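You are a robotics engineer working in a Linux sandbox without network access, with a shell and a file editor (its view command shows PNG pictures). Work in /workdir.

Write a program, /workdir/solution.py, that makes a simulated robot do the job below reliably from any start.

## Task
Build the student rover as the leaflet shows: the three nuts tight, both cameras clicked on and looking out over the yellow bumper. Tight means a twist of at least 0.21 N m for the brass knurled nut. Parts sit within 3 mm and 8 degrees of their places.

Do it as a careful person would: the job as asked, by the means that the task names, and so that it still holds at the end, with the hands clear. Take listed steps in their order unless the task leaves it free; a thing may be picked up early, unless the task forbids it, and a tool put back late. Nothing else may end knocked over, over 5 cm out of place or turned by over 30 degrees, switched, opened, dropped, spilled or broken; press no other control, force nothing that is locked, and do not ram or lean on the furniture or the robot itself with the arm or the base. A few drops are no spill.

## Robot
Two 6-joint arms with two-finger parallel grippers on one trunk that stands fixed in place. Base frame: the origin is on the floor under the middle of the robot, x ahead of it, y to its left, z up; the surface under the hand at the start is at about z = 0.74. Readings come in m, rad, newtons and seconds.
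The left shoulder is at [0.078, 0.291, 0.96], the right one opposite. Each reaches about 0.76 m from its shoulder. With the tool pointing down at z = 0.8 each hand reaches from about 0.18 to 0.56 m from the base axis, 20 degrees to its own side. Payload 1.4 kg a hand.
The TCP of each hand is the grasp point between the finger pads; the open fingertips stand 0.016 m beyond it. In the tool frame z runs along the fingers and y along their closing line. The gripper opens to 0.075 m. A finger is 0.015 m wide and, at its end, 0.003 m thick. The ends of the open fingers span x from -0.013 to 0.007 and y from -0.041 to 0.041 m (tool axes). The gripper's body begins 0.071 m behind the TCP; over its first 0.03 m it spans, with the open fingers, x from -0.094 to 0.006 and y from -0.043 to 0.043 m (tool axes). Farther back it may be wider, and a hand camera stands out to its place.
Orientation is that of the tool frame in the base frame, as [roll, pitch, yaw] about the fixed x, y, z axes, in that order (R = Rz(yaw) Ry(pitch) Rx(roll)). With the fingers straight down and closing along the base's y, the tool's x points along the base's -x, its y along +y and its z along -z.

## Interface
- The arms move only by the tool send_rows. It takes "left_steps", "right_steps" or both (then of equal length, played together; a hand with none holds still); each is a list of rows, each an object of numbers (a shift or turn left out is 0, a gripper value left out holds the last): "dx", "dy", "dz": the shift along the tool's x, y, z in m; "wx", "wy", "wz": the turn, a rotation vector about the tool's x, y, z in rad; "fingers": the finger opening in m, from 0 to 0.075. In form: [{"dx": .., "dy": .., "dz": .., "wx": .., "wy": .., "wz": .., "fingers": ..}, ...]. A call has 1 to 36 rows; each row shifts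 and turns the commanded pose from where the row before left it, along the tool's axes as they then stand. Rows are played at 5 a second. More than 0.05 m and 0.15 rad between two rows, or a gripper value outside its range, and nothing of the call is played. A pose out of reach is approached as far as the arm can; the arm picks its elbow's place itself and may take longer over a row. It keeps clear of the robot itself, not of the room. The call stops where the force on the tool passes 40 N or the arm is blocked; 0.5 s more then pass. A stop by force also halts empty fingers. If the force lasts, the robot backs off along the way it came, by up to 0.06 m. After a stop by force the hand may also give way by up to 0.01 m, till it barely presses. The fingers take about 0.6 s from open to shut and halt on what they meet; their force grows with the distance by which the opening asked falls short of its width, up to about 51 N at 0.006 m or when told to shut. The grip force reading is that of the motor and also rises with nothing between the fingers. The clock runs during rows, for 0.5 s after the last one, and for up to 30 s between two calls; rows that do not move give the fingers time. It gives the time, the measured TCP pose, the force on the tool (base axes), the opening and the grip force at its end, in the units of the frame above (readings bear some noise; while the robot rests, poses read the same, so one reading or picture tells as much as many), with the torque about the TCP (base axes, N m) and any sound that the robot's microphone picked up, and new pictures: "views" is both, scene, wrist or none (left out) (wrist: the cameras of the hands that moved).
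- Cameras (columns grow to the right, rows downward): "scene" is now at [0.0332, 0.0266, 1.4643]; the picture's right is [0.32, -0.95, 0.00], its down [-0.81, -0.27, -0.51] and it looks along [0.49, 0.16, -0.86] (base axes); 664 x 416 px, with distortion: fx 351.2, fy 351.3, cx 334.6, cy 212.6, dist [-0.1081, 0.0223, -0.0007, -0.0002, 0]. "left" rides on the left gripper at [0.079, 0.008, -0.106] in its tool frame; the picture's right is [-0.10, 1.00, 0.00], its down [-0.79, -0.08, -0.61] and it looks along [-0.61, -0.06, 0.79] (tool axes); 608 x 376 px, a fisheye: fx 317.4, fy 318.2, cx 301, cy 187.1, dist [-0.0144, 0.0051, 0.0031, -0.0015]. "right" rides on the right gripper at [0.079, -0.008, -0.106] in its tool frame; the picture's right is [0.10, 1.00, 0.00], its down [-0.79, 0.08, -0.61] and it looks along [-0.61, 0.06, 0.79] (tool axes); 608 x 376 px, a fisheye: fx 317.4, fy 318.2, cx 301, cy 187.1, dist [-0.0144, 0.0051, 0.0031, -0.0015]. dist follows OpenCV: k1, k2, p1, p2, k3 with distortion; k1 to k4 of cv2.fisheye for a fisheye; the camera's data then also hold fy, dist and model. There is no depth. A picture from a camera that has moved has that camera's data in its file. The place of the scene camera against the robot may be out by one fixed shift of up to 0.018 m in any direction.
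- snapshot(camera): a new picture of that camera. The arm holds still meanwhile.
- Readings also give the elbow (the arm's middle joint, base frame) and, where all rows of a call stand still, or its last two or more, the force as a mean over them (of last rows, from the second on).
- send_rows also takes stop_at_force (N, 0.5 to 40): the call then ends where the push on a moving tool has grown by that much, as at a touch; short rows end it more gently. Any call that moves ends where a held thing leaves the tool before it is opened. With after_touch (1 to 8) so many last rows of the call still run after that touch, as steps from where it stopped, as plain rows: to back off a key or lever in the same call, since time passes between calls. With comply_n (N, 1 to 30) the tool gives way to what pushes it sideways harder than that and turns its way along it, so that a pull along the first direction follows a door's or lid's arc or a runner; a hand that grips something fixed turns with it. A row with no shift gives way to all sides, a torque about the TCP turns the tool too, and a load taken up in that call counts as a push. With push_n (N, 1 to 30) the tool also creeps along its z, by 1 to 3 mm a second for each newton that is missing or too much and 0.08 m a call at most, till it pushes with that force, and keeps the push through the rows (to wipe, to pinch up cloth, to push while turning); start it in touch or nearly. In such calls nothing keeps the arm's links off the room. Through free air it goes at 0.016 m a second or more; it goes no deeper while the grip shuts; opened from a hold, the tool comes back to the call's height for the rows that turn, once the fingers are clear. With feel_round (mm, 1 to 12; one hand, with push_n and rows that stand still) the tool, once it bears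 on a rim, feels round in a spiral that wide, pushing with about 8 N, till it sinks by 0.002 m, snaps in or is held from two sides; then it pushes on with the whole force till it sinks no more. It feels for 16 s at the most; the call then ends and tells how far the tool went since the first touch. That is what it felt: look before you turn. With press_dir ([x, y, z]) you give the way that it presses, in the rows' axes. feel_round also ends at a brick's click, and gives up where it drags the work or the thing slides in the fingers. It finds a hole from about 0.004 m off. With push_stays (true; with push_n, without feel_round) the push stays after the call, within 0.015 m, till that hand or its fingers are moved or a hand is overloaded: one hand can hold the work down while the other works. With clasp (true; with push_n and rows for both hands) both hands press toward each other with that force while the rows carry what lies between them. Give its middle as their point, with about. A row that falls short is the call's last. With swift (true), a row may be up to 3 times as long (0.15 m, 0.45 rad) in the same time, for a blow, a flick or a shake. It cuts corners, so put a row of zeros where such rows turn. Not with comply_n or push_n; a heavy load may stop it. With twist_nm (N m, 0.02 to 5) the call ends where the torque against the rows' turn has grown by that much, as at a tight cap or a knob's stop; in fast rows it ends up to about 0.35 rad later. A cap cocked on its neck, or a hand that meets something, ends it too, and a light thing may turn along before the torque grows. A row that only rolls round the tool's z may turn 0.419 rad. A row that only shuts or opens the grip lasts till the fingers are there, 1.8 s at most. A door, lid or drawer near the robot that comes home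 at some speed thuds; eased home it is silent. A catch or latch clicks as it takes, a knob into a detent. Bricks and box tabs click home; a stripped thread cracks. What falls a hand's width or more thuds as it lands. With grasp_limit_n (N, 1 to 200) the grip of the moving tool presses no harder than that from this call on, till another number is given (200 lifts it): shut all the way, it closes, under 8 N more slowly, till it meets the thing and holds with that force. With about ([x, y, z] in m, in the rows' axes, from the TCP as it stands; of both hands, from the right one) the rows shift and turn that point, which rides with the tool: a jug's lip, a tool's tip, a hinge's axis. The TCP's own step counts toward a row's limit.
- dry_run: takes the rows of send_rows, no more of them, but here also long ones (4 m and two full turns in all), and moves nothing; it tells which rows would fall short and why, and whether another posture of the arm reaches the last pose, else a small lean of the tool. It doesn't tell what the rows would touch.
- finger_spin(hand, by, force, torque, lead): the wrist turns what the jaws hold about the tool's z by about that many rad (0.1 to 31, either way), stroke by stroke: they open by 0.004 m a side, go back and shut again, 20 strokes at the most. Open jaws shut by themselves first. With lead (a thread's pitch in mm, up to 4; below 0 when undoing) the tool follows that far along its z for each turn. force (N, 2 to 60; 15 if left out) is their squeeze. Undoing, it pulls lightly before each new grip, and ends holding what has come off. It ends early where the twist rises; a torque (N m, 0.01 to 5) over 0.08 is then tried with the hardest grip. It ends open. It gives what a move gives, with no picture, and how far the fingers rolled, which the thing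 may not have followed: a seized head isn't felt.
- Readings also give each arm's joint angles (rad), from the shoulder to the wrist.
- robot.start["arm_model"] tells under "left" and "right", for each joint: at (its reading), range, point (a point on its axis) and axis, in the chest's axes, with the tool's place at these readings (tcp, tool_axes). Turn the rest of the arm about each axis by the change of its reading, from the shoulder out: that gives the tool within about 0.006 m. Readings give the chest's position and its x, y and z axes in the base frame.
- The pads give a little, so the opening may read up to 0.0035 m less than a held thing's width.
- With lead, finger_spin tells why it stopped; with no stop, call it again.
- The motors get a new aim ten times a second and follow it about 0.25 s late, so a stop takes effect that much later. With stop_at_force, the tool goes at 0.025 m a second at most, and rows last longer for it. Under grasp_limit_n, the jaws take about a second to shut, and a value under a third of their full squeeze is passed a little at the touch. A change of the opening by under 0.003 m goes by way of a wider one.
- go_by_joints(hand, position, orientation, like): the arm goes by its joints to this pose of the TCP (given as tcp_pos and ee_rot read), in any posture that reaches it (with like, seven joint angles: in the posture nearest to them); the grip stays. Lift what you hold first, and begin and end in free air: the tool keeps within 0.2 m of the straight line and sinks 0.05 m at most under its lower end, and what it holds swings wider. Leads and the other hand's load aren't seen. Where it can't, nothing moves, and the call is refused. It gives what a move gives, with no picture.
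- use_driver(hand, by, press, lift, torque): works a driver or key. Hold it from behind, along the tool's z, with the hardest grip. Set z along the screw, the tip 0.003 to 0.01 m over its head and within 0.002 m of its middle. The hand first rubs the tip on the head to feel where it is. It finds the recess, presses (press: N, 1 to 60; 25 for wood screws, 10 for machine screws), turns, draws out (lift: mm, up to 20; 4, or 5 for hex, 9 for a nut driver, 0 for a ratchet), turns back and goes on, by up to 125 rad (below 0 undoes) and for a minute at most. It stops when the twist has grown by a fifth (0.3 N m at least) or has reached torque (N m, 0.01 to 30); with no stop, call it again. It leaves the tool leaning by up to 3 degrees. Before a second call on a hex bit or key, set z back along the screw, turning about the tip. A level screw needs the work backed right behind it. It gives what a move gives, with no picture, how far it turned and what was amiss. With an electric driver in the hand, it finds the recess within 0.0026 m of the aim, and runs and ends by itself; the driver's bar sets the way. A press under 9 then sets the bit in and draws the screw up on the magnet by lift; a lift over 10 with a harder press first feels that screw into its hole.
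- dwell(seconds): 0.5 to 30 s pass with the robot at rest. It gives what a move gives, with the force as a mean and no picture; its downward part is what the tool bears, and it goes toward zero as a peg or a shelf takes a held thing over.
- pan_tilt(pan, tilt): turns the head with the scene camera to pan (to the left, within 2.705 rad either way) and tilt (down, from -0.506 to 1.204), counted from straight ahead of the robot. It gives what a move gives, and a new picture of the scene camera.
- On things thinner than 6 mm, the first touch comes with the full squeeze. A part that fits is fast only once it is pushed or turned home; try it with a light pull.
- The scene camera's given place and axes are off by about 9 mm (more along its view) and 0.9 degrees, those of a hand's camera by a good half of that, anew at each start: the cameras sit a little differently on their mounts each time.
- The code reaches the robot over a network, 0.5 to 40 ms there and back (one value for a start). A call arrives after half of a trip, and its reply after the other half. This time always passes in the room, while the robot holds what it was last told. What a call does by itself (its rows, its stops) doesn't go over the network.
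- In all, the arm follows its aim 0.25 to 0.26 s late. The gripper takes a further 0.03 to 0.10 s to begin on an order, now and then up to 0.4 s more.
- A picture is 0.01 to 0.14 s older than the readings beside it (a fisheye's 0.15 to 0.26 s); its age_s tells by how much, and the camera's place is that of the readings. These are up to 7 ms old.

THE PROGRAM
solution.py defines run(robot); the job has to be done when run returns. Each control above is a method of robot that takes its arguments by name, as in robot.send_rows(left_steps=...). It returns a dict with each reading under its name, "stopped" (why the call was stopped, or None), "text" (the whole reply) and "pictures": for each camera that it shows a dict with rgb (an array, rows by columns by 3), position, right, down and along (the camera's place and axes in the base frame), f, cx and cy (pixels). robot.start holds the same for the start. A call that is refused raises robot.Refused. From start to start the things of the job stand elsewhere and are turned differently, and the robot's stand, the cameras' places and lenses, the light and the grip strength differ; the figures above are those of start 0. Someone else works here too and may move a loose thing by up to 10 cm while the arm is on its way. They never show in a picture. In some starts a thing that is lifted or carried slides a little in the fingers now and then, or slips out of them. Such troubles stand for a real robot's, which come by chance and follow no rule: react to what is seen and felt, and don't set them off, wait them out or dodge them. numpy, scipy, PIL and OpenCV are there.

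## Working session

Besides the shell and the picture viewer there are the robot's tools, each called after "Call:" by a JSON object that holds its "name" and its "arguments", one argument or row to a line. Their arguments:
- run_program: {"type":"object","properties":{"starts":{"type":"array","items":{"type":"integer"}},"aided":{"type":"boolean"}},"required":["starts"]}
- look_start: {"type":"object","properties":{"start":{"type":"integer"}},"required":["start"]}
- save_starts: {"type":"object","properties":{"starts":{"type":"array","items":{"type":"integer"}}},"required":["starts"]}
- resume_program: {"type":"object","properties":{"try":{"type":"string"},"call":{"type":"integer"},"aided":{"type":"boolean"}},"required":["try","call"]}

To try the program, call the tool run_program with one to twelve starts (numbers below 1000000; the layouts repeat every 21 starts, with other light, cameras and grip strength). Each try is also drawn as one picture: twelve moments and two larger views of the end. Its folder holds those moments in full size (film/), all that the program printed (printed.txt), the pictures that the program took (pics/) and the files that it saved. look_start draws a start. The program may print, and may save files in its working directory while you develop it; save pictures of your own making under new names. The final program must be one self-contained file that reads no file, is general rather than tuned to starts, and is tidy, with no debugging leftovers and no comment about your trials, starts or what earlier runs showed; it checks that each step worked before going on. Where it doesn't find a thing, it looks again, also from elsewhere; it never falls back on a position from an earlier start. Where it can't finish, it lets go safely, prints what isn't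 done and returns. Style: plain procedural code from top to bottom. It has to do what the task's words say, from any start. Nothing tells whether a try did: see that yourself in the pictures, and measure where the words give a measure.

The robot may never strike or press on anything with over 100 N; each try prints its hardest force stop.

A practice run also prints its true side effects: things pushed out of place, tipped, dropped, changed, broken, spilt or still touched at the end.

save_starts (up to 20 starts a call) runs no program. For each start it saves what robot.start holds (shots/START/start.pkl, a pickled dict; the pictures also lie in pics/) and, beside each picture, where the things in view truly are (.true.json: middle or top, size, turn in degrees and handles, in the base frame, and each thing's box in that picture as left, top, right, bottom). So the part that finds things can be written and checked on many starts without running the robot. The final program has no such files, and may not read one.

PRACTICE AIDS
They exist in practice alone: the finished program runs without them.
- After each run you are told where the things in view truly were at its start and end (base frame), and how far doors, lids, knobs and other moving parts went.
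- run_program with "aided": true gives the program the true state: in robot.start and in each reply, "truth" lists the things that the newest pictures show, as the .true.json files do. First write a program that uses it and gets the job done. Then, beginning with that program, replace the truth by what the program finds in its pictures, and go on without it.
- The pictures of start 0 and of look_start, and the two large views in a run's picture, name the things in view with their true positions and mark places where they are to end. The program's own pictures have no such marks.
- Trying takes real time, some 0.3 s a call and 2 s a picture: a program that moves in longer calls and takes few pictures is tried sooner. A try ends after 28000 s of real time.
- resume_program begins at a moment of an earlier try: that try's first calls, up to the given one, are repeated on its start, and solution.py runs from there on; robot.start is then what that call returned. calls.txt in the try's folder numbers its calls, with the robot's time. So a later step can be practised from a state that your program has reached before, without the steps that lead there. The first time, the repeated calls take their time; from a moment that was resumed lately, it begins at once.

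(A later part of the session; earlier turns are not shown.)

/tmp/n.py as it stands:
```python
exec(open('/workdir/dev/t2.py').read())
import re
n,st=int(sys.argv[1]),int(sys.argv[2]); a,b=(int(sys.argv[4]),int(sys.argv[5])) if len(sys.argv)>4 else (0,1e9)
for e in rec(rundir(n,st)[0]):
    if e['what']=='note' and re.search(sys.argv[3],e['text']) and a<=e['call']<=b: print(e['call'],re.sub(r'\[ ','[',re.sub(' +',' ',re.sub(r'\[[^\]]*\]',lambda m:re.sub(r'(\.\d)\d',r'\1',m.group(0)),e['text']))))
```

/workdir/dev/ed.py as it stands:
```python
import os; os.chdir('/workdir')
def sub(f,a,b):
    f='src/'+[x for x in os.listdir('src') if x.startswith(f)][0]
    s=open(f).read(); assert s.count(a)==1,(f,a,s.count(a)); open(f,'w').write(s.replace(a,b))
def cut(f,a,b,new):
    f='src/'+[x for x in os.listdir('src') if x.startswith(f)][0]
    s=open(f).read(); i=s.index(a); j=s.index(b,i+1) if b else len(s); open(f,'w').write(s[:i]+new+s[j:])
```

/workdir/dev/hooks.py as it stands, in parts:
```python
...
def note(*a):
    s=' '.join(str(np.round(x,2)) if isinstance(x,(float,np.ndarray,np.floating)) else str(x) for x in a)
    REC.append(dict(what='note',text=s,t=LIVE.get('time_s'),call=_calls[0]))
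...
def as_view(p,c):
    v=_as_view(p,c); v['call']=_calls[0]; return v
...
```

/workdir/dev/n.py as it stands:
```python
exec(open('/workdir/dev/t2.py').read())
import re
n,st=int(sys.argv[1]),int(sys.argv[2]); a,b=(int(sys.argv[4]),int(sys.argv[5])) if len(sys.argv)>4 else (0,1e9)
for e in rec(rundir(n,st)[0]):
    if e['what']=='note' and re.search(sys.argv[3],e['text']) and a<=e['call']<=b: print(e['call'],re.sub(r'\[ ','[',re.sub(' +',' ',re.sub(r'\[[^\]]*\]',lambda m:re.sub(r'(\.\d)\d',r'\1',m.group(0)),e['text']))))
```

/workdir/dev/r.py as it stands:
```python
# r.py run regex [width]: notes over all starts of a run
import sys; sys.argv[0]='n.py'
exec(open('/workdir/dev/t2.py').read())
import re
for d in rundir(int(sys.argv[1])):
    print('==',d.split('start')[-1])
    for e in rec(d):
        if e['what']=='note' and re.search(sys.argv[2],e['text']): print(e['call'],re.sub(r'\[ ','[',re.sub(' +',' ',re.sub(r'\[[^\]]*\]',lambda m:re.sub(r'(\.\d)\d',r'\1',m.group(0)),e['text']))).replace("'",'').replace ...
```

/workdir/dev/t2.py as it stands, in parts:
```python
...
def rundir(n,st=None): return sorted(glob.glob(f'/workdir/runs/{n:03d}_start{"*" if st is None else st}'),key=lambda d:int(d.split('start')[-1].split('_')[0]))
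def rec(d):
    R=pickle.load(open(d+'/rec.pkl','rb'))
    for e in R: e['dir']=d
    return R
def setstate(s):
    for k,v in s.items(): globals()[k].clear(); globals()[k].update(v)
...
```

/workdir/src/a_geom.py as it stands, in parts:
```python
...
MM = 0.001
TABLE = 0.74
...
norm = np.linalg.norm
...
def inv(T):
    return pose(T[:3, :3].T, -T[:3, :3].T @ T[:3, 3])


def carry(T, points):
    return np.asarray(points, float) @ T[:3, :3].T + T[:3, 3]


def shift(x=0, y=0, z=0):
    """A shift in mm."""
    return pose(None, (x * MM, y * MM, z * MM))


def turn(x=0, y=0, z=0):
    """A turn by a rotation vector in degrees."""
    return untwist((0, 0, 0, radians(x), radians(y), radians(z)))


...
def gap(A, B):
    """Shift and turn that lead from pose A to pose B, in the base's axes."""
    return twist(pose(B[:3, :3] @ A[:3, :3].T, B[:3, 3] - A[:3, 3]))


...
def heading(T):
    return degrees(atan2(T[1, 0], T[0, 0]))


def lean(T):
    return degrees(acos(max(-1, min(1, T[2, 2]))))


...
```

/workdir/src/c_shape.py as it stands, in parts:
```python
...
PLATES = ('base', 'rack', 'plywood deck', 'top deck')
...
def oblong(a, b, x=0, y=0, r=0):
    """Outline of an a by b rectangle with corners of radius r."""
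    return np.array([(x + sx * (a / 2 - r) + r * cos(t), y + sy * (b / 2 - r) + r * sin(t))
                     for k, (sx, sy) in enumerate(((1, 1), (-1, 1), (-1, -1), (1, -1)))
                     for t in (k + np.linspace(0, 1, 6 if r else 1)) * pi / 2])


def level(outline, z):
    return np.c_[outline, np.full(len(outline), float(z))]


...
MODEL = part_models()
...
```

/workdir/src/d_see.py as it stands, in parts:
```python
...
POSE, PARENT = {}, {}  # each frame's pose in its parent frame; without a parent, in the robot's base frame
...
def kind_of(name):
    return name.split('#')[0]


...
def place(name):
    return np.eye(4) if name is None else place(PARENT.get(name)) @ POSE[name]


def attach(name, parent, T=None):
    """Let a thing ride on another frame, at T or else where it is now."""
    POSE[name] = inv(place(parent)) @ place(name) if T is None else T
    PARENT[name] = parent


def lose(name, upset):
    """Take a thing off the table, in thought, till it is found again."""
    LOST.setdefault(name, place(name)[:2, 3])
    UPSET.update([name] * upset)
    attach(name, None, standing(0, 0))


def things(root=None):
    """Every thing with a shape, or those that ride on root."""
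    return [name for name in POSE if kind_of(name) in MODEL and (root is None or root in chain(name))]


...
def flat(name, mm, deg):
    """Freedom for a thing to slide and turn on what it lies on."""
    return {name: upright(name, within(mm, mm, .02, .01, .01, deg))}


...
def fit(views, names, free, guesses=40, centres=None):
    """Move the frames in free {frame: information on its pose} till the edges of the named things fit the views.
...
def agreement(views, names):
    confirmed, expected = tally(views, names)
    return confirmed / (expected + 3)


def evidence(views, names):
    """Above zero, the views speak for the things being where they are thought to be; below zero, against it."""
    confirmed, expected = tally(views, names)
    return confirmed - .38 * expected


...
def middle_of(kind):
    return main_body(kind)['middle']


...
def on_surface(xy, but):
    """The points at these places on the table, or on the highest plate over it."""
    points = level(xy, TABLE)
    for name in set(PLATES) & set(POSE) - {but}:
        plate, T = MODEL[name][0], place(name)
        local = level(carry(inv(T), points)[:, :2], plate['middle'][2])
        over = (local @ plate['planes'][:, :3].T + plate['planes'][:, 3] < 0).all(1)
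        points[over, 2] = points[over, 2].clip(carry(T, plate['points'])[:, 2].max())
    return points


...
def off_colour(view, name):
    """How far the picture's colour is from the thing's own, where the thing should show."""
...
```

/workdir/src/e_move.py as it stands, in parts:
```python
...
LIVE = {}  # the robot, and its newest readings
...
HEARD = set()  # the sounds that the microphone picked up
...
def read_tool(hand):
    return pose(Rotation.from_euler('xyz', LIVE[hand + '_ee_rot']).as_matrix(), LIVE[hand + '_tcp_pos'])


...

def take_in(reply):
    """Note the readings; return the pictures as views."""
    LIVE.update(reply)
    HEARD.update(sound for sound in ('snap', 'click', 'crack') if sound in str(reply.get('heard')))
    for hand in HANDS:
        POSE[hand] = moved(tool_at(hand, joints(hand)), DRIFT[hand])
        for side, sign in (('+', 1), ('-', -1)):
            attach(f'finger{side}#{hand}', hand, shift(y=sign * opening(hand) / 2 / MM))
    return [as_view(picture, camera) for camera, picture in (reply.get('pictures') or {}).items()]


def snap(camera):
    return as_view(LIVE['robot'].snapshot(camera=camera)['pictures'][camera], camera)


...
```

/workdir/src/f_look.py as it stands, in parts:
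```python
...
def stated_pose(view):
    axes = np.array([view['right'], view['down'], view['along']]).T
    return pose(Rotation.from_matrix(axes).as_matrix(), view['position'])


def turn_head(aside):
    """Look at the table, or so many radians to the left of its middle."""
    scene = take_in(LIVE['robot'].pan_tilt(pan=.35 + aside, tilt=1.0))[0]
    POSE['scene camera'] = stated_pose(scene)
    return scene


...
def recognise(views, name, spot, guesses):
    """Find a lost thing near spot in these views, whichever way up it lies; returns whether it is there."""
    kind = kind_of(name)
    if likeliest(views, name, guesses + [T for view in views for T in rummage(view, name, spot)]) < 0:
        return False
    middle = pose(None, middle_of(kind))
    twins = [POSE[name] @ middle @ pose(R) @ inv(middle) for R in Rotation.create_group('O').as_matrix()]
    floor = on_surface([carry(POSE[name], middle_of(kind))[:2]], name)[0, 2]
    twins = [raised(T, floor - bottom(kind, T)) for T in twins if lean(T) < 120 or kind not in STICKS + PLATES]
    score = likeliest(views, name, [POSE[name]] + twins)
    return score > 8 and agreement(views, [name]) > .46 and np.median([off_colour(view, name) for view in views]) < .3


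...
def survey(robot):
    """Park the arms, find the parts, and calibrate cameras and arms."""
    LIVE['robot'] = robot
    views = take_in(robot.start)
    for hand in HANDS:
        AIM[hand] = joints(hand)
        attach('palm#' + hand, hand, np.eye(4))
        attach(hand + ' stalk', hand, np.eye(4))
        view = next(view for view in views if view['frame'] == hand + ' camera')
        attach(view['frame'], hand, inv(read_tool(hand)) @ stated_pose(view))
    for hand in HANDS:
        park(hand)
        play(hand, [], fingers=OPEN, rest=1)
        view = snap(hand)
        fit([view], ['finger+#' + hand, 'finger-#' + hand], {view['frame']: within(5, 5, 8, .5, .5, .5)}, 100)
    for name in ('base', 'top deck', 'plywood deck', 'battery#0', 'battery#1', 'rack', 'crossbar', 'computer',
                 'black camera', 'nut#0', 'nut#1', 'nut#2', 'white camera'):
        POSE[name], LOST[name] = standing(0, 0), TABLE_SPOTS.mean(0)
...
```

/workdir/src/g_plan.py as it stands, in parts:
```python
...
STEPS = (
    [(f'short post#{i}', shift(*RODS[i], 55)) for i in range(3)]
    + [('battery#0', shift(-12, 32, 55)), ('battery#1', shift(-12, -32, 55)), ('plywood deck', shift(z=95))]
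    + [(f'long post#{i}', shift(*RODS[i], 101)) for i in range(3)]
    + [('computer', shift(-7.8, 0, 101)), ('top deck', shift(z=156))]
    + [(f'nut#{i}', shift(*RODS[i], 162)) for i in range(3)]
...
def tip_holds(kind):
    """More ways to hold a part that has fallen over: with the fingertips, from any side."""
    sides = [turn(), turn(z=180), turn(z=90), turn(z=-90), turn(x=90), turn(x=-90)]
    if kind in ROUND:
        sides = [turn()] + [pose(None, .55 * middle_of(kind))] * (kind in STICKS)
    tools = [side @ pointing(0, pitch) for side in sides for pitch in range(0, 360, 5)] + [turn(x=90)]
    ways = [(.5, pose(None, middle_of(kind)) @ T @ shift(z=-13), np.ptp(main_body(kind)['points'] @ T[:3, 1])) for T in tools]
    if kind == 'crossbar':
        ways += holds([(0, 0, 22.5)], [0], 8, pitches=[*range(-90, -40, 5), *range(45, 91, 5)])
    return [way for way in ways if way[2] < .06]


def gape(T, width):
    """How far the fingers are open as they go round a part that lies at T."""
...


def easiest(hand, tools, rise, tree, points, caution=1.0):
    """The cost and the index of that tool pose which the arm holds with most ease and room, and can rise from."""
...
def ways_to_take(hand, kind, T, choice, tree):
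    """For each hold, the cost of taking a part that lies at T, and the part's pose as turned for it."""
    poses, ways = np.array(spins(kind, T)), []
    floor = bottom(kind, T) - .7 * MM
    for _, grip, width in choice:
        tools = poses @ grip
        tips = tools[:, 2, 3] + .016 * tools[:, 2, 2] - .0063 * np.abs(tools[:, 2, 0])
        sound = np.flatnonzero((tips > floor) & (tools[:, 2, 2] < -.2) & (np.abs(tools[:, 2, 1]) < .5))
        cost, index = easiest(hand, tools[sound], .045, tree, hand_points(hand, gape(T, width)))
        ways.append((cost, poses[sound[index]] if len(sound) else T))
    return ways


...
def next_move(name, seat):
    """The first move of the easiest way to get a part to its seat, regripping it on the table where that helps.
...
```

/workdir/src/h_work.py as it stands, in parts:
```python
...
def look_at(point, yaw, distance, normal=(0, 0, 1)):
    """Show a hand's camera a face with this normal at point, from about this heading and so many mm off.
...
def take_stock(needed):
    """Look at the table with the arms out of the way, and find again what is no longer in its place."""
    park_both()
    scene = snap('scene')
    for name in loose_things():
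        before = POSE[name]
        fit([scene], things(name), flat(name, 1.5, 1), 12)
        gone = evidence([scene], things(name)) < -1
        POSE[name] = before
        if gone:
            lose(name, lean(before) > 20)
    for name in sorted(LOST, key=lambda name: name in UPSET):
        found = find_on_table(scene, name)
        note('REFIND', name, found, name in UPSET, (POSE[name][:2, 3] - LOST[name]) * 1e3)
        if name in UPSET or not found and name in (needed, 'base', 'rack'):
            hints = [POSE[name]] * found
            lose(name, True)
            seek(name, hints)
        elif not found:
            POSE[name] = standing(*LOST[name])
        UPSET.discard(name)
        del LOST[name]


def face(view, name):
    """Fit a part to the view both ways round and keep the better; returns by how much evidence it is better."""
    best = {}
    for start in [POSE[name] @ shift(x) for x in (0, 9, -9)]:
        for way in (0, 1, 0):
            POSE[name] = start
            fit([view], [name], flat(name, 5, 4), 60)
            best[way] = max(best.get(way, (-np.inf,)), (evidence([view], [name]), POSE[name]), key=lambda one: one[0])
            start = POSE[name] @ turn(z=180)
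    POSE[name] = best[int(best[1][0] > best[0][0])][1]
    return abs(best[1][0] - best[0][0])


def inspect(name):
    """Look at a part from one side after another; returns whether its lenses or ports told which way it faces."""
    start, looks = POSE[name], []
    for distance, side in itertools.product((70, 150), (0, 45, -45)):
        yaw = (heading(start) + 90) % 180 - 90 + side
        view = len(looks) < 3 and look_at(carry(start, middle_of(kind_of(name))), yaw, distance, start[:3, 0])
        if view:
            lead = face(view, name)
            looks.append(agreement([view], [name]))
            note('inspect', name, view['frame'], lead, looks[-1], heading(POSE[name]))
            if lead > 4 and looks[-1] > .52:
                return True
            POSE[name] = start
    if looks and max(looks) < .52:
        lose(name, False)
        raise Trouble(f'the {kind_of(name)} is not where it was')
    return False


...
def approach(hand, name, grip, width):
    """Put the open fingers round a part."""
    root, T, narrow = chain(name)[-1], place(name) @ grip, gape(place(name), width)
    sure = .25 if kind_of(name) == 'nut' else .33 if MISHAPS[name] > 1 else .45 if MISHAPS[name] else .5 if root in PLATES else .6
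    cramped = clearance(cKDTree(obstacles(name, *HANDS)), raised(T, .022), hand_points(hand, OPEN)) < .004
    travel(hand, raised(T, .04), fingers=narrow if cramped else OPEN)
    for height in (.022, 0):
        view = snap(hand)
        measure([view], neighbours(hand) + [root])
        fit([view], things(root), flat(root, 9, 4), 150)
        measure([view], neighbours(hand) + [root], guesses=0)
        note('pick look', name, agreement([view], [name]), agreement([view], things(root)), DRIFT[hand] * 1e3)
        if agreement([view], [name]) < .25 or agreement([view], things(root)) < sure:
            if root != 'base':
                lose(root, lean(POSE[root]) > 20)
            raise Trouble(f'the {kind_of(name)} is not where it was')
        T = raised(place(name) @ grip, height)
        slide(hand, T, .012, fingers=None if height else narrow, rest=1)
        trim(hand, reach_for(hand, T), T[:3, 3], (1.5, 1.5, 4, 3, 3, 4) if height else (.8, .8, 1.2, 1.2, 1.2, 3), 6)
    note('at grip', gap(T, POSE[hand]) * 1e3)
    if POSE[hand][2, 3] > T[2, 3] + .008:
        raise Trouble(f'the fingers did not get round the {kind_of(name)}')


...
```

```bash
cd /workdir && cp -r src old/src028 && cat > /tmp/e1.py <<'EOF'
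exec(open('/workdir/dev/ed.py').read())
sub('h',"for start in [POSE[name] @ shift(x) for x in (0, 9, -9)]:","for start in [POSE[name] @ shift(x, y) for x, y in ((0, 0), (9, 0), (-9, 0), (0, 14), (0, -14), (0, 28), (0, -28))]:")
cut('h','''    start, looks = POSE[name], []
''','''    if looks and max(looks) < .52''','''    looks = []
    for distance, side in itertools.product((70, 150), (0, 45, -45)):
        start = POSE[name]
        yaw = (heading(start) + 90) % 180 - 90 + side
        view = len(looks) < 3 and look_at(carry(start, middle_of(kind_of(name))), yaw, distance, start[:3, 0])
        if view:
            lead = face(view, name)
            looks.append(agreement([view], [name]))
            note('inspect', name, view['frame'], lead, looks[-1], heading(POSE[name]), gap(start, POSE[name])[:2] * 1e3)
            if lead > 4 and looks[-1] > .8 - .08 * len(looks):
                return True
            if looks[-1] < .52:
                POSE[name] = start
''')
cut('h','''        before = POSE[name]
        fit([scene], things(name), flat(name, 1.5, 1), 12)''','''            lose(name, lean(before) > 20)''','''        before = POSE[name]
        fit([scene], things(name), flat(name, 1.5, 1), 12)
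        here = evidence([scene], things(name))
        fit([scene], things(name), flat(name, 12, 2), 60)
        shifted = norm(gap(before, POSE[name])[:2]) > .007 and evidence([scene], things(name)) > here + 3
        note('stock', name, here, evidence([scene], things(name)), gap(before, POSE[name])[:2] * 1e3)
        POSE[name] = before
        if here < -1 or shifted:
''')
sub('e','''def take_in(reply):
    """Note the readings; return the pictures as views."""
    LIVE.update(reply)
    HEARD.update(sound for sound in ('snap', 'click', 'crack') if sound in str(reply.get('heard')))
''','''def perceive(reply):
    """Note the sounds in a reply; return its pictures as views."""
    HEARD.update(sound for sound in ('snap', 'click', 'crack') if sound in str(reply.get('heard')))
    return {camera: as_view(picture, camera) for camera, picture in (reply.get('pictures') or {}).items()}


def take_in(reply):
    """Note the readings and sounds in a reply; return its pictures as views."""
    LIVE.update(reply)
''')
sub('e',"    return [as_view(picture, camera) for camera, picture in (reply.get('pictures') or {}).items()]\n\n\ndef snap","    return perceive(reply)\n\n\ndef snap")
sub('e',"return as_view(LIVE['robot'].snapshot(camera=camera)['pictures'][camera], camera)","return perceive(LIVE['robot'].snapshot(camera=camera))[camera]")
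sub('e',"tilt=1.0))[0]","tilt=1.0))['scene']")
sub('e','''        view = next(view for view in views if view['frame'] == hand + ' camera')
        attach(view['frame'], hand, inv(read_tool(hand)) @ stated_pose(view))''','''        attach(hand + ' camera', hand, inv(read_tool(hand)) @ stated_pose(views[hand]))''')
sub('h',"POSE[hand][2, 3] > T[2, 3] + .008","POSE[hand][2, 3] > T[2, 3] + .007")
EOF
python3 /tmp/e1.py; grep -n "take_in(" src/* dev/hooks.py; python3 dev/r.py 028 'SEEK' 150 | head -80
```

```text
src/e_move.py:39:def take_in(reply):
src/e_move.py:75:        take_in(LIVE['robot'].send_rows(**{hand + '_steps': rows[first:first + 36]}, **options))
src/e_move.py:83:        take_in(LIVE['robot'].go_by_joints(hand=hand, position=T[:3, 3].tolist(), like=LIVE[hand + '_joint angles'],
src/f_look.py:16:    scene = take_in(LIVE['robot'].pan_tilt(pan=.35 + aside, tilt=1.0))[0]
src/f_look.py:137:    views = take_in(robot.start)
dev/hooks.py:43:    LIVE['robot']=robot; take_in(robot.start)
== 112
491 SEEK computer [0.4 -0.0] 3 True 130.7 0.69 [413.4 -64.1 764.1] 90.55
631 SEEK top deck [0.5 0.4] 3 True 426.05 0.7 [541.5 466.6 739.3] 0.27
891 SEEK nut#1 [0.3 -0.0] 3 True 40.84 0.65 [332.1 -89.3 740.6] 1.12
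1313 SEEK black camera [0.3 0.0] 3 True 162.96 0.88 [347.2 77.8 740.6] 1.79
== 113
184 SEEK short post#2 [0.5 -0. ] 3 True 25.48 0.68 [520.6 15.6 747.7] 89.97
210 SEEK short post#2 [0.5 -0.0] 3 True 26.26 0.7 [523.5 -24.2 748.4] 92.54
251 SEEK short post#2 [0.5 -0.0] 3 True 24.47 0.69 [523.7 -24.2 748.6] 92.94
292 SEEK short post#2 [0.5 -0.0] 3 False 25.81 0.69 [520.2 15.3 747.7] 90.09
305 SEEK short post#2 [0.5 -0.1] 3 False 9.17 0.7 [520.4 13.4 747.5 ] 76.31
320 SEEK short post#2 [0.5 0.0] 3 False 5.18 0.63 [398.5 -22.0 747.6] 75.08
333 SEEK short post#2 [0.3 -0.1] 3 False 14.15 0.77 [519.8 15.2 747.6] 90.51
348 SEEK short post#2 [0.3 0.0] 3 False 4.44 0.46 [522.0 2.7 747.3] 74.76
359 SEEK short post#2 [0.5 0.2] 3 False 3.06 0.45 [449.3 428.7 753.7] 89.87
370 SEEK short post#2 [0.3 0.2] 3 False 5.0 0.45 [373.3 438.3 753.6] 90.03
381 SEEK short post#2 [0.5 0.4] 3 False 2.08 0.42 [489.6 305.3 747.8] 90.67
392 SEEK short post#2 [0.3 0.4] 3 False 7.92 0.57 [241.0 372.3 758.1] 105.47
412 SEEK short post#2 [0.5 -0.0] 3 True 26.99 0.69 [520.4 15.3 747.7] 90.61
== 114
123 SEEK short post#1 [0.5 0.1] 3 True 35.91 0.7 [521.3 138.5 795.2] 0.34
756 SEEK nut#0 [0.3 -0.0] 3 True 47.64 0.64 [350.5 -20.6 739.7] 0.97
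1164 SEEK nut#2 [0.2 0.0] 3 True 48.89 0.74 [289.3 94.6 760.5] 170.84
1212 SEEK nut#2 [0.3 0.0] 3 True 44.23 0.61 [375.2 60.6 740.0] 0.85
1631 SEEK white camera [0.4 0.1] 3 False 3.87 0.59 [457.9 161.3 915.1] 89.98
1642 SEEK white camera [0.5 0.2] 3 False 4.92 0.42 [564.3 264.0 901.6] 1.07
1655 SEEK white camera [0.5 0.0] 3 False 9.93 0.52 [534.6 226.6 924.4] 87.89
1666 SEEK white camera [0.3 0.2] 3 False 6.32 0.55 [232.4 408.6 740.1] 0.67
1681 SEEK white camera [0.3 0.0] 3 False 7.48 0.5 [554.6 181.5 924.1] 89.79
1692 SEEK white camera [0.5 0.4] 3 False 7.15 0.56 [490.4 317.4 924.5] 90.79
1703 SEEK white camera [0.3 0.4] 3 False 1.96 0.4 [210.7 309.7 740.0] 0.24
1716 SEEK white camera [0.5 -0.1] 3 True 9.22 0.53 [440.0 -241.6 753.2] 89.85
1764 SEEK white camera [0.4 -0.2] 3 False 9.19 0.46 [376.8 -336.9 752.5 ] 92.0
1777 SEEK white camera [0.3 -0.1] 3 False 9.23 0.45 [393.3 -306.9 777.3] 177.39
1790 SEEK white camera [0.5 -0.1] 3 True 9.16 0.53 [435.5 -241.5 753.3] 89.5
1826 SEEK white camera [0.4 -0.2] 3 False 5.68 0.47 [339.9 -398.5 740.0] 0.45
1839 SEEK white camera [0.3 -0.1] 3 True 16.62 0.48 [455.9 -303.8 747.8 ] 102.76
1876 SEEK white camera [0.4 -0.3 ] 3 True 13.92 0.49 [601.8 -451.7 753.3] 90.3
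1916 SEEK white camera [0.6 -0.4] 3 False 7.92 0.57 [431.2 -403.6 753.2] 89.55
1929 SEEK white camera [0.5 -0.1] 3 False 6.73 0.49 [397.4 -279.7 739.8] 0.39
1942 SEEK white camera [0.3 -0.1] 3 False 3.96 0.43 [274.4 -221.8 739.9] 0.82
1955 SEEK white camera [0.5 0.0] 3 False 10.18 0.59 [503.1 212.3 902.0] 0.8
1970 SEEK white camera [0.3 0.0] 3 False 16.77 0.72 [509.6 197.5 914.2] 82.75
1981 SEEK white camera [0.5 0.2] 3 False 4.31 0.47 [592.2 176.6 914.9] 89.96
1992 SEEK white camera [0.3 0.2] 3 False 6.18 0.53 [231.8 414.5 740.0] 0.45
2003 SEEK white camera [0.5 0.4] 3 False 6.27 0.55 [490.4 317.3 924.2] 89.43
2014 SEEK white camera [0.3 0.4] 3 False 6.25 0.46 [231.5 547.9 740.1] 0.06
== 115
226 SEEK battery#1 [0.4 0.0] 3 True 155.32 0.78 [434.3 8.3 740.1] 0.56
393 SEEK long post#1 [0.5 0.1] 3 True 13.69 0.53 [642.1 307.8 747.5] 75.13
443 SEEK long post#1 [0.6 0.3] 3 True 25.26 0.52 [653.1 363.7 760.5] 104.77
480 SEEK long post#1 [0.6 0.3] 3 True 26.61 0.54 [659.1 270.9 743.9] 96.7
514 SEEK long post#1 [0.6 0.3] 3 True 18.96 0.5 [656.4 121.1 761.9] 105.08
542 SEEK long post#1 [0.6 0.1] 3 True 28.04 0.57 [668.7 -8.1 746.9] 89.95
== 118
128 SEEK short post#1 [0.4 0.1] 3 True 65.65 0.79 [444.3 112.6 748.3] 89.78
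254 SEEK battery#0 [0.4 0.0] 3 True 157.28 0.79 [424.7 51.2 740.2] 0.54
1130 SEEK nut#2 [0.3 0.0] 3 True 50.05 0.65 [355.8 43.3 740.0] 1.07
== 119
183 SEEK battery#0 [0.4 -0.0] 3 True 132.99 0.75 [444.2 -17.9 740.3 ] 0.57
325 SEEK plywood deck [0.4 0.4] 3 True 533.83 0.76 [405.8 433.9 739.4] 0.37
813 SEEK nut#1 [0.4 0.0] 3 True 56.8 0.7 [409.0 5.7 740.1] 0.57
1328 SEEK crossbar [0.3 0.3 ] 3 True 131.85 0.75 [298.4 299.6 750.2] 92.02
1358 SEEK crossbar [0.3 0.3] 3 True 132.39 0.75 [291.5 302.0 750.2] 91.95
1388 SEEK crossbar [0.3 0.3] 3 True 132.04 0.75 [286.0 305.0 749.9] 91.94
1419 SEEK crossbar [0.2 0.3] 3 True 157.55 0.85 [286.9 305.0 757.7 ] 135.57
1437 SEEK crossbar [0.2 0.3] 3 True 156.15 0.84 [287.0 304.9 757.7] 135.63
== 121
75 SEEK short post#0 [0.5 0.1] 3 True 57.62 0.79 [569.5 119.9 747.9] 89.76
343 SEEK plywood deck [0.3 0.4] 3 True 523.87 0.75 [336.0 492.0 740.1] 0.37
463 SEEK long post#1 [0.5 0.1] 3 True 35.79 0.71 [609.7 132.2 747.2] 88.45
485 SEEK long post#1 [0.6 0.1] 3 True 58.11 0.75 [608.9 131.8 747.6] 88.47
507 SEEK long post#1 [0.6 0.1] 3 True 62.7 0.79 [569.5 169.8 748.8] 91.46
634 SEEK long post#2 [0.5 0.1] 3 True 33.14 0.7 [438.6 105.1 747.9 ] 89.8
800 SEEK top deck [0.5 0.4] 3 True 325.53 0.65 [578.6 432.3 740.1] 0.26
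893 SEEK nut#0 [0.3 -0.0] 3 True 52.56 0.76 [346.2 -5.1 755.8] 178.03
1013 SEEK nut#0 [0.5 0.2] 3 True 42.51 0.71 [524.1 251.4 909.2] 1.14
== 134
179 SEEK battery#0 [0.4 0.1] 3 False 0.0 0.0 [556.4 278.3 740. ] 0.0
194 SEEK battery#0 [0.3 0.0] 3 False -12.54 0.0 [383.2 264.8 756.8 ] 90.0Traceback (most recent call last):
  File "/tmp/e1.py", line 44, in <module>
    sub('e',"tilt=1.0))[0]","tilt=1.0))['scene']")
    ~~~^^^^^^^^^^^^^^^^^^^^^^^^^^^^^^^^^^^^^^^^^^^
  File "<string>", line 4, in sub
AssertionError: ('src/e_move.py', 'tilt=1.0))[0]', 0)
Exception ignored on flushing sys.stdout:
BrokenPipeError: [Errno 32] Broken pipe
```

```bash
cd /workdir && cat dev/t2.py dev/r.py dev/sk.py; ls runs | tail -25; ls dev
```

```text
# offline tools on top of src/
import glob,pickle,time,json,sys,os
for _f in sorted(glob.glob('/workdir/src/*.py')): exec(compile(open(_f).read(),_f,'exec'))
np.set_printoptions(suppress=True,linewidth=200,precision=2)
def mont(ims,n,out='/tmp/m.png',s=1):
    ims=[cv2.resize(np.ascontiguousarray(i),None,fx=s,fy=s,interpolation=cv2.INTER_CUBIC if s>1 else cv2.INTER_AREA) for i in ims]
    H=max(i.shape[0] for i in ims);W=max(i.shape[1] for i in ims)
    ims=[np.pad(i,((0,H-i.shape[0]),(0,W-i.shape[1]),(0,0))) for i in ims]
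    while len(ims)%n: ims.append(ims[0]*0)
    cv2.imwrite(out,np.vstack([np.hstack(ims[i:i+n]) for i in range(0,len(ims),n)])[:,:,::-1])
def lab(im,t):
    im=np.ascontiguousarray(im).copy(); cv2.putText(im,str(t),(5,18),0,.55,(255,0,255),2); return im
def overlay(view,names,s=3,crop=True,gam=.7,pad=15,draw=True):
    im=cv2.resize((255*(view['rgb']/255.)**gam).astype(np.uint8),None,fx=s,fy=s,interpolation=cv2.INTER_CUBIC)
    E=edges(view,names)
    if E:
        w,c=match(view,E,2); k=(c*np.exp(-w**2/2)).argmax(1); w,c=w[range(len(k)),k],c[range(len(k)),k]
        if draw:
          for uv,ww,cc in zip(E['uv'],w,c):
            cv2.circle(im,tuple((((uv+.5)*s-.5)*16).round().astype(int)),12,(0,255,0) if cc>.2 and abs(ww)<.8 else (255,0,0),-1,cv2.LINE_AA,4)
    if crop is True and E:
        a=(np.maximum(E['uv'].min(0)-pad,0)*s).astype(int); b=((E['uv'].max(0)+pad)*s).astype(int); im=im[a[1]:b[1],a[0]:b[0]]
    elif crop is not False and crop is not True:
        uv=project(view,carry(inv(place(view['frame'])),crop)); a=(np.maximum(uv-pad,0)*s).astype(int); b=(np.maximum(uv+pad,5)*s).astype(int); im=im[a[1]:b[1],a[0]:b[0]]
        if im.size==0: im=np.zeros((9,9,3),np.uint8)
    return im[::-1,::-1] if view['model']=='fisheye' else im
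def scat(series,title='',W=300,H=260,xl=None,yl=None):
    im=np.full((H,W,3),255,np.uint8); al=np.vstack([np.c_[x,y] for x,y in series])
    xl=xl or (al[:,0].min(),al[:,0].max()); yl=yl or (al[:,1].min(),al[:,1].max())
    f=lambda x,y:(int(10+(x-xl[0])/(xl[1]-xl[0]+1e-9)*(W-20)),int(H-20-(y-yl[0])/(yl[1]-yl[0]+1e-9)*(H-40)))
    cv2.line(im,f(xl[0],0),f(xl[1],0),(180,)*3);cv2.line(im,f(0,yl[0]),f(0,yl[1]),(180,)*3)
    for (x,y),c in zip(series,[(255,0,0),(0,0,255),(0,160,0),(200,120,0),(160,0,160),(0,160,160)]*5):
        for a,b in zip(x,y): cv2.circle(im,f(a,b),2,c,-1)
    cv2.putText(im,f'{title} x{xl[0]:.3g}..{xl[1]:.3g} y{yl[0]:.3g}..{yl[1]:.3g}',(2,12),0,.4,(0,0,0)); im[:,-1]=0; im[-1]=0
    return im
def given(p): return pose(Rotation.from_matrix(np.array([p['right'],p['down'],p['along']]).T).as_matrix(),p['position'])
KIND={'round drive base':'base','blue battery pack':'battery','short black post':'short post','long silver post':'long post','plywood deck':'plywood deck','mini computer':'computer','black top deck':'top deck','mast rod':'mast','red crossbar':'crossbar','brass knurled nut':'nut'}
def truth_poses(truth):
    return [(KIND.get(t['name'],t['name']),standing(*t['centre'][:2],t.get('yaw',-90)+90,t['foot_top_z'][0])@shift(-4.5 if 'deck' in t['name'] else 0)) for t in truth]
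def rundir(n,st=None): return sorted(glob.glob(f'/workdir/runs/{n:03d}_start{"*" if st is None else st}'),key=lambda d:int(d.split('start')[-1].split('_')[0]))
def rec(d):
    R=pickle.load(open(d+'/rec.pkl','rb'))
    for e in R: e['dir']=d
    return R
def setstate(s):
    for k,v in s.items(): globals()[k].clear(); globals()[k].update(v)
def fatten(v,d):
    cam=v['frame'].split()[0]; fs=glob.glob(f'{d}/pics/*_{cam}.png'); off=_OFF.get(d,0)
    for f in sorted(fs,key=lambda f:abs(int(os.path.basename(f).split('_')[0])-v['call']-off)):
        im=cv2.imread(f)[...,::-1]
        if int(im.astype(np.int64).sum())==v['sum']:
            _OFF[d]=int(os.path.basename(f).split('_')[0])-v['call']; return as_view(dict(v,rgb=im),cam)
_OFF={}
def views_of(e): return [fatten(v,e['dir']) for v in e['args'][0]]
def notes(d,pat=''):
    for e in rec(d):
        if e['what']=='note' and pat in e['text']: print(e['call'],e['t'],e['text'])
def note(*a): print(*a)
U=np.array([1e3]*3+[57.3]*3)
if os.path.exists('/tmp/m.png') and 'n.py' not in sys.argv[0]: os.remove('/tmp/m.png')
# r.py run regex [width]: notes over all starts of a run
import sys; sys.argv[0]='n.py'
exec(open('/workdir/dev/t2.py').read())
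import re
for d in rundir(int(sys.argv[1])):
    print('==',d.split('start')[-1])
    for e in rec(d):
        if e['what']=='note' and re.search(sys.argv[2],e['text']): print(e['call'],re.sub(r'\[ ','[',re.sub(' +',' ',re.sub(r'\[[^\]]*\]',lambda m:re.sub(r'(\.\d)\d',r'\1',m.group(0)),e['text']))).replace("'",'').replace('; the commanded pose is now the measured one','')[:int((sys.argv+[170])[3])])
# sk.py run start call [draw]: replay a seek offline
exec(open('/workdir/dev/t2.py').read())
import re
KIND.update({'stereo camera':'black camera','white mast camera':'white camera'})
def replay(d,call):
    R=rec(d); i,e=[(i,e) for i,e in enumerate(R) if e['what']=='note' and e['text'].startswith('SEEK') and e['call']==call][0]
    name,x,y,n=re.match(r'SEEK (.*?) \[ *(\S+) +(\S+?) *\] (\d)',e['text']).groups(); views=[]; got={}
    for m in [x for x in R[:i] if x['what']=='measure'][-int(n):]:
        setstate(m['after']); f='look %d'%len(views); views.append(keep_for_search(views_of(m)[0],f)); got[f]=POSE[f]
    POSE.update(got)
    for h in HANDS: POSE[h]=raised(POSE[h],1)
    tr=[t for x in R[:i] if x['what']=='truth' and x['call']>call-14 for t in x['truth'] if KIND.get(t['name'],t['name'])==kind_of(name)]
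    return name,np.array([float(x),float(y)]),views,tr
if __name__=='__main__':
  ims=[]
  for a in sys.argv[2:]:
    st,call=map(int,a.split(':')); name,spot,views,tr=replay(rundir(int(sys.argv[1]),st)[0],call); kind=kind_of(name)
    ok=recognise(views,name,spot,[place('base')@dict(STEPS)[name]]); T=POSE[name]
    err,tilt=min([(norm(carry(T,middle_of(kind))-t['centre'])*1e3,t['tilt']) for t in tr]+[(999,0)])
    o=f'{a} {name} {ok} %.0f/%.2f c%.2f e%.0f l%.0f/%.0f z%.1f'%(evidence(views,[name]),agreement(views,[name]),np.median([off_colour(v,name) for v in views]),err,lean(T),tilt,bottom(kind,T)*1e3-740)
    ims+=[overlay(v,[name],3,carry(T,middle_of(kind)),pad=35) for v in views]
    m=pose(None,middle_of(kind)); F=T@m@turn(x=180)@inv(m); o+=' flipped %.0f'%likeliest(views,name,[raised(F,bottom(kind,T)-bottom(kind,F))])
    print(o)
  mont(ims,6)
024_start120
024_start121
025_start100
025_start114
026_start114
027_start133
027_start134
027_start135
027_start136
027_start137
027_start138
027_start139
027_start140
027_start141
027_start142
028_start112
028_start113
028_start114
028_start115
028_start118
028_start119
028_start121
028_start134
028_start139
028_start143
armerr.pkl
armfit.py
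c.py
cam.py
cams4.pkl
cat.py
dims.json
dims.py
dims1.json
e2.py
e3.py
e4.py
e5.py
ed.py
f.py
hooks.py
kin.py
lint.py
load.py
loadsum.py
loadvar.py
mounts.pkl
mounts2.pkl
mv0.py
n.py
nut.py
p.py
par.sh
plan.py
pm.py
r.py
res.sh
rum.py
shape.py
sk.py
st.py
stats.py
stops.py
sv.py
sv2.py
t2.py
taps.py
taps2.py
tl.py
tq.py
track.py
v.py
x1.py
x2.py
x3.py
x4.py
x5.py
x6.py
x7.py
```

```bash
cd /workdir && cat > /tmp/e2.py <<'EOF'
exec(open('/workdir/dev/ed.py').read())
sub('f',"tilt=1.0))[0]","tilt=1.0))['scene']")
sub('f','''        view = next(view for view in views if view['frame'] == hand + ' camera')
        attach(view['frame'], hand, inv(read_tool(hand)) @ stated_pose(view))''','''        attach(hand + ' camera', hand, inv(read_tool(hand)) @ stated_pose(views[hand]))''')
sub('h',"POSE[hand][2, 3] > T[2, 3] + .008","POSE[hand][2, 3] > T[2, 3] + .007")
sub('f',"    return score > 8 and agreement(views, [name]) > .46 and np.median([off_colour(view, name) for view in views]) < .3",
"""    off = np.median([off_colour(view, name) for view in views])
    return score > 12 and agreement(views, [name]) > max(.58, .28 + off)""")
sub('d','''    """The points at these places on the table, or on the highest plate over it."""
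    points = level(xy, TABLE)
    for name in set(PLATES) & set(POSE) - {but}:
        plate, T = MODEL[name][0], place(name)
''','''    """The points at these places on the table, or on the highest flat top over it."""
    points = level(xy, TABLE)
    for name in things():
        if name == but or kind_of(name) not in PLATES + ('battery', 'computer', 'black camera'):
            continue
        plate, T = MODEL[kind_of(name)][0], place(name)
''')
cut('g','''    for _, grip, width in choice:
        tools = poses @ grip''','''        cost, index = easiest(hand, tools[sound]''','''    for _, grip, width in choice:
        tools = poses @ grip
        low = tools[:, 2, 3] + .016 * tools[:, 2, 2] - .0063 * np.abs(tools[:, 2, 0])
        sound = np.flatnonzero((low > floor) & (tools[:, 2, 2] < -.2) & (np.abs(tools[:, 2, 1]) < .5))
        tips = np.vstack([level(oblong(12, gape(T, width) / MM + 3), z) for z in (7, 11, 15)]) * MM
        sound = [i for i in sound if tree.query(carry(tools[i], tips), distance_upper_bound=.003)[0].min() > .0025]
''')
EOF
python3 /tmp/e2.py; sed -n '/^def ways_to_take/,/^def free_places/p' src/g_plan.py; python3 dev/r.py 028 'SEEK' 150 | tail -n +80 | grep -v False; cat dev/plan.py dev/par.sh
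```

```text
def ways_to_take(hand, kind, T, choice, tree):
    """For each hold, the cost of taking a part that lies at T, and the part's pose as turned for it."""
    poses, ways = np.array(spins(kind, T)), []
    floor = bottom(kind, T) - .7 * MM
    for _, grip, width in choice:
        tools = poses @ grip
        low = tools[:, 2, 3] + .016 * tools[:, 2, 2] - .0063 * np.abs(tools[:, 2, 0])
        sound = np.flatnonzero((low > floor) & (tools[:, 2, 2] < -.2) & (np.abs(tools[:, 2, 1]) < .5))
        tips = np.vstack([level(oblong(12, gape(T, width) / MM + 3), z) for z in (7, 11, 15)]) * MM
        sound = [i for i in sound if tree.query(carry(tools[i], tips), distance_upper_bound=.003)[0].min() > .0025]
        cost, index = easiest(hand, tools[sound], .045, tree, hand_points(hand, gape(T, width)))
        ways.append((cost, poses[sound[index]] if len(sound) else T))
    return ways


def free_places(name, sides):
== 139
73 SEEK short post#0 [0.6 0.1] 3 True 52.8 0.75 [574.4 142.7 795.0] 0.44
339 SEEK plywood deck [0.4 0.4] 3 True 477.67 0.72 [409.2 441.2 746.2 ] 5.41
699 SEEK nut#0 [0.4 -0.0] 3 True 56.23 0.7 [486.2 -11.4 739.8] 0.77
== 143
161 SEEK short post#2 [0.4 0.0] 3 True 23.26 0.68 [500.5 6.5 747.4] 90.43
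207 SEEK short post#2 [0.5 -0.0] 3 True 36.09 0.72 [501.8 6.8 747.6] 90.59
255 SEEK short post#2 [0.5 -0.0] 3 True 29.75 0.79 [504.1 5.7 747.9] 90.63
305 SEEK short post#2 [0.5 -0.0] 3 True 37.56 0.75 [503.4 5.8 747.8] 90.91
353 SEEK short post#2 [0.5 0.0] 3 True 29.62 0.74 [504. 6.1 748.1 ] 90.22
# offline: planner on the recognised drop outcomes of run 020
import sys; sys.argv[0]='n.py'
exec(open('/workdir/dev/t2.py').read())
out=[]
def note(*a): out.append(' '.join(str(round(x,1)) if isinstance(x,float) else str(x) for x in a[2:]))
for d in rundir(20)[int(sys.argv[1])::2]:
    R=rec(d); MISHAPS.clear(); G=pickle.load(open(f'/tmp/got{d[-1]}','rb'))
    for name,T in G.items():
        if 'look' in name or (lean(T)<20 and len(sys.argv)==2): continue
        if len(sys.argv)>2 and not any(k in name for k in sys.argv[2].split(',')): continue
        setstate([e for e in R if e['what']=='check'][0]['state']); out.clear()
        for n,seat in STEPS:
            if n==name: break
            attach(n,'base',seat)
        attach(name,None,T); t0=time.time()
        try:
            for k in range(6):
                h,g,w,s,spot=next_move(name,seat)
                if spot is None: break
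                POSE[name]=spot
        except Trouble as t: out.append('NONE l%.0f'%lean(T))
        print(d[-1],name[:8],'%.2f %.2f %.0f'%(*T[:2,3],carry(T,middle_of(kind_of(name)))[2]*1e3-740),' | '.join(out).replace('left','L').replace('right','R'),'%.0fs'%(time.time()-t0),flush=True)
#!/bin/bash
cd /workdir; f=$1; shift; (OMP_NUM_THREADS=1 python3 $f 0 "$@" > /tmp/r0 2>&1 & OMP_NUM_THREADS=1 python3 $f 1 "$@" > /tmp/r1 2>&1; wait); cat /tmp/r0 /tmp/r1
```

```bash
cd /workdir && cat > /tmp/e3.py <<'EOF'
exec(open('/workdir/dev/ed.py').read())
cut('g','''        low = tools[:, 2, 3]''','''        cost, index = easiest(hand, tools[sound]''','''        ends = np.vstack([level(oblong(12.6, gape(T, width) / MM + 3), z) for z in (7, 11, 16)]) * MM
        tips = ends @ tools[:, :3, :3].transpose(0, 2, 1) + tools[:, None, :3, 3]
        lowest = tools[:, 2, 3] + .016 * tools[:, 2, 2] - .0063 * np.abs(tools[:, 2, 0])
        sound = np.flatnonzero((lowest > floor) & (tools[:, 2, 2] < -.2) & (np.abs(tools[:, 2, 1]) < .5))
        sound = sound[tree.query(tips[sound], distance_upper_bound=.003)[0].min(1) > .0025]
''')
EOF
python3 /tmp/e3.py; cat > /tmp/p1.py <<'EOF'
import sys; sys.argv[0]='n.py'
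exec(open('/workdir/dev/t2.py').read())
for st,call in((113,184),(143,161),(143,255)):
    R=rec(rundir(28,st)[0])
    i=[i for i,e in enumerate(R) if e['what']=='note' and e['text'].startswith('SEEK') and e['call']==call][0]
    print([e['text'] for e in R[i:] if e['what']=='note' and 'PLAN' in e['text']][0])
    e=[e for e in R[i:] if e['what']=='steer'][0]; setstate(e['before'])
    t0=time.time()
    try: next_move('short post#2',dict(STEPS)['short post#2'])
    except Trouble as t: print(t)
    print(time.time()-t0)
# normal plans
R=rec(rundir(27,135)[0]); setstate([e for e in R if e['what']=='check'][0]['state'])
for e in R:
    if e['what']=='note' and 'PLAN' in e['text']: print('  was',e['text'])
for name,seat in STEPS:
    for k in range(4):
        h,g,w,s,spot=next_move(name,seat)
        if spot is None: break
        attach(name,None,spot)
    attach(name,'base',seat)
EOF
python3 /tmp/p1.py
```

```text
PLAN short post#2 9.08 right 16 l90 p5 y-265 p5 y-30 to l90 0.35 0.05
no grip takes the short post to its place
48.95136523246765
PLAN short post#2 9.83 right 16 l90 p5 y-266 p5 y-30 to l90 0.31 0.09
no grip takes the short post to its place
53.04448223114014
PLAN short post#2 11.58 left 16 l91 p9 y-91 p10 y-30 to l90 0.37 0.09
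PLAN short post#2 9.911353974698223 right 16 l89 p6 y89 p5 y-30 to l90 0.31 0.09
53.660419940948486
  was PLAN short post#0 0.86 left 16 l0 p25 y-41 rel25
  was PLAN short post#1 0.8 left 16 l0 p25 y-41 rel25
  was PLAN short post#2 0.99 left 16 l0 p35 y-41 rel35
  was PLAN battery#0 3.01 left 66 l0 p10 y-98 rel10
  was PLAN battery#0 3.11 left 66 l0 p10 y-99 rel10
  was PLAN battery#1 4.86 left 34 l0 p-0 y-7 p0 y-120 to l0 0.41 0.04
  was PLAN battery#1 3.21 left 66 l0 p30 y-30 rel30
  was PLAN plywood deck 4.31 left 55 l0 p0 y-267 p0 y-60 to l0 0.33 0.46
  was PLAN plywood deck 2.28 left 55 l0 p15 y-240 rel15
  was PLAN long post#0 0.99 left 16 l0 p30 y-31 rel30
  was PLAN long post#1 1.11 left 16 l0 p35 y-31 rel35
  was PLAN long post#2 1.33 left 16 l0 p45 y-41 rel45
  was PLAN computer 2.32 left 48 l0 p35 y-101 rel35
  was PLAN top deck 1.9 left 20 l0 p15 y-37 rel15
  was PLAN nut#0 1.89 left 27 l0 p25 y-61 rel25
  was PLAN nut#1 1.02 left 27 l0 p10 y-40 rel10
  was PLAN nut#2 1.23 left 27 l0 p15 y-40 rel15
  was PLAN black camera 1.01 left 24 l0 p10 y-76 rel10
  was PLAN mast#0 1.08 left 13 l0 p40 y-41 rel40
  was PLAN mast#1 1.51 left 13 l0 p50 y-41 rel50
  was PLAN crossbar 3.14 left 8 l0 p30 y-45 rel30
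  was PLAN white camera 1.96 left 44 l0 p30 y-21 rel30
PLAN short post#0 0.8643793699443527 left 16 l0 p25 y-41 rel25
PLAN short post#1 0.8090350327890168 left 16 l0 p30 y-41 rel30
PLAN short post#2 0.9875932506266288 left 16 l0 p35 y-41 rel35
PLAN battery#0 3.0060886073527984 left 66 l0 p10 y-99 rel10
PLAN battery#1 4.858698281865049 left 34 l0 p0 y-7 p0 y-120 to l0 0.41 0.04
PLAN battery#1 3.212273777600382 left 66 l0 p30 y-30 rel30
PLAN plywood deck 4.301469710741673 left 55 l0 p0 y-267 p0 y-60 to l0 0.33 0.46
PLAN plywood deck 2.268233705778509 left 55 l0 p15 y-240 rel15
PLAN long post#0 1.0008919491268637 left 16 l0 p30 y-31 rel30
PLAN long post#1 1.0966413086008162 left 16 l0 p35 y-31 rel35
PLAN long post#2 1.3251358511671119 left 16 l0 p45 y-41 rel45
PLAN computer 2.322208151630905 left 48 l0 p35 y-101 rel35
PLAN top deck 1.9118269201151363 left 20 l0 p15 y-37 rel15
PLAN nut#0 1.889628782309061 left 27 l0 p25 y-61 rel25
PLAN nut#1 1.0141970558171267 left 27 l0 p10 y-40 rel10
PLAN nut#2 1.2349661789008177 left 27 l0 p15 y-40 rel15
PLAN black camera 2.7090025010486625 right 24 l0 p-0 y-255 p0 y-30 to l0 0.35 0.02
PLAN black camera 0.9817340127768958 left 24 l0 p10 y-30 rel10
PLAN mast#0 1.124565588282422 left 13 l0 p40 y-41 rel40
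PLAN mast#1 1.5189119324121694 left 13 l0 p50 y-41 rel50
PLAN crossbar 3.138050139574881 left 8 l0 p30 y-45 rel30
PLAN white camera 2.107880664612196 left 44 l0 p30 y-21 rel30
```

```bash
cd /workdir && cat > /tmp/e4.py <<'EOF'
exec(open('/workdir/dev/ed.py').read())
sub('g',"for pitch in range(0, 360, 5)] + [turn(x=90)]\n","for pitch in range(0, 360, 5)]\n    tools += [turn(x=90) @ shift(x) for x in (0, 4, -4)]\n")
EOF
python3 /tmp/e4.py; sed -i '/# normal plans/,$d' /tmp/p1.py; python3 /tmp/p1.py
```

```text
PLAN short post#2 9.08 right 16 l90 p5 y-265 p5 y-30 to l90 0.35 0.05
no grip takes the short post to its place
47.313031911849976
PLAN short post#2 9.83 right 16 l90 p5 y-266 p5 y-30 to l90 0.31 0.09
no grip takes the short post to its place
54.37828993797302
PLAN short post#2 11.58 left 16 l91 p9 y-91 p10 y-30 to l90 0.37 0.09
PLAN short post#2 9.911353974698223 right 16 l89 p6 y89 p5 y-30 to l90 0.31 0.09
54.26205492019653
```

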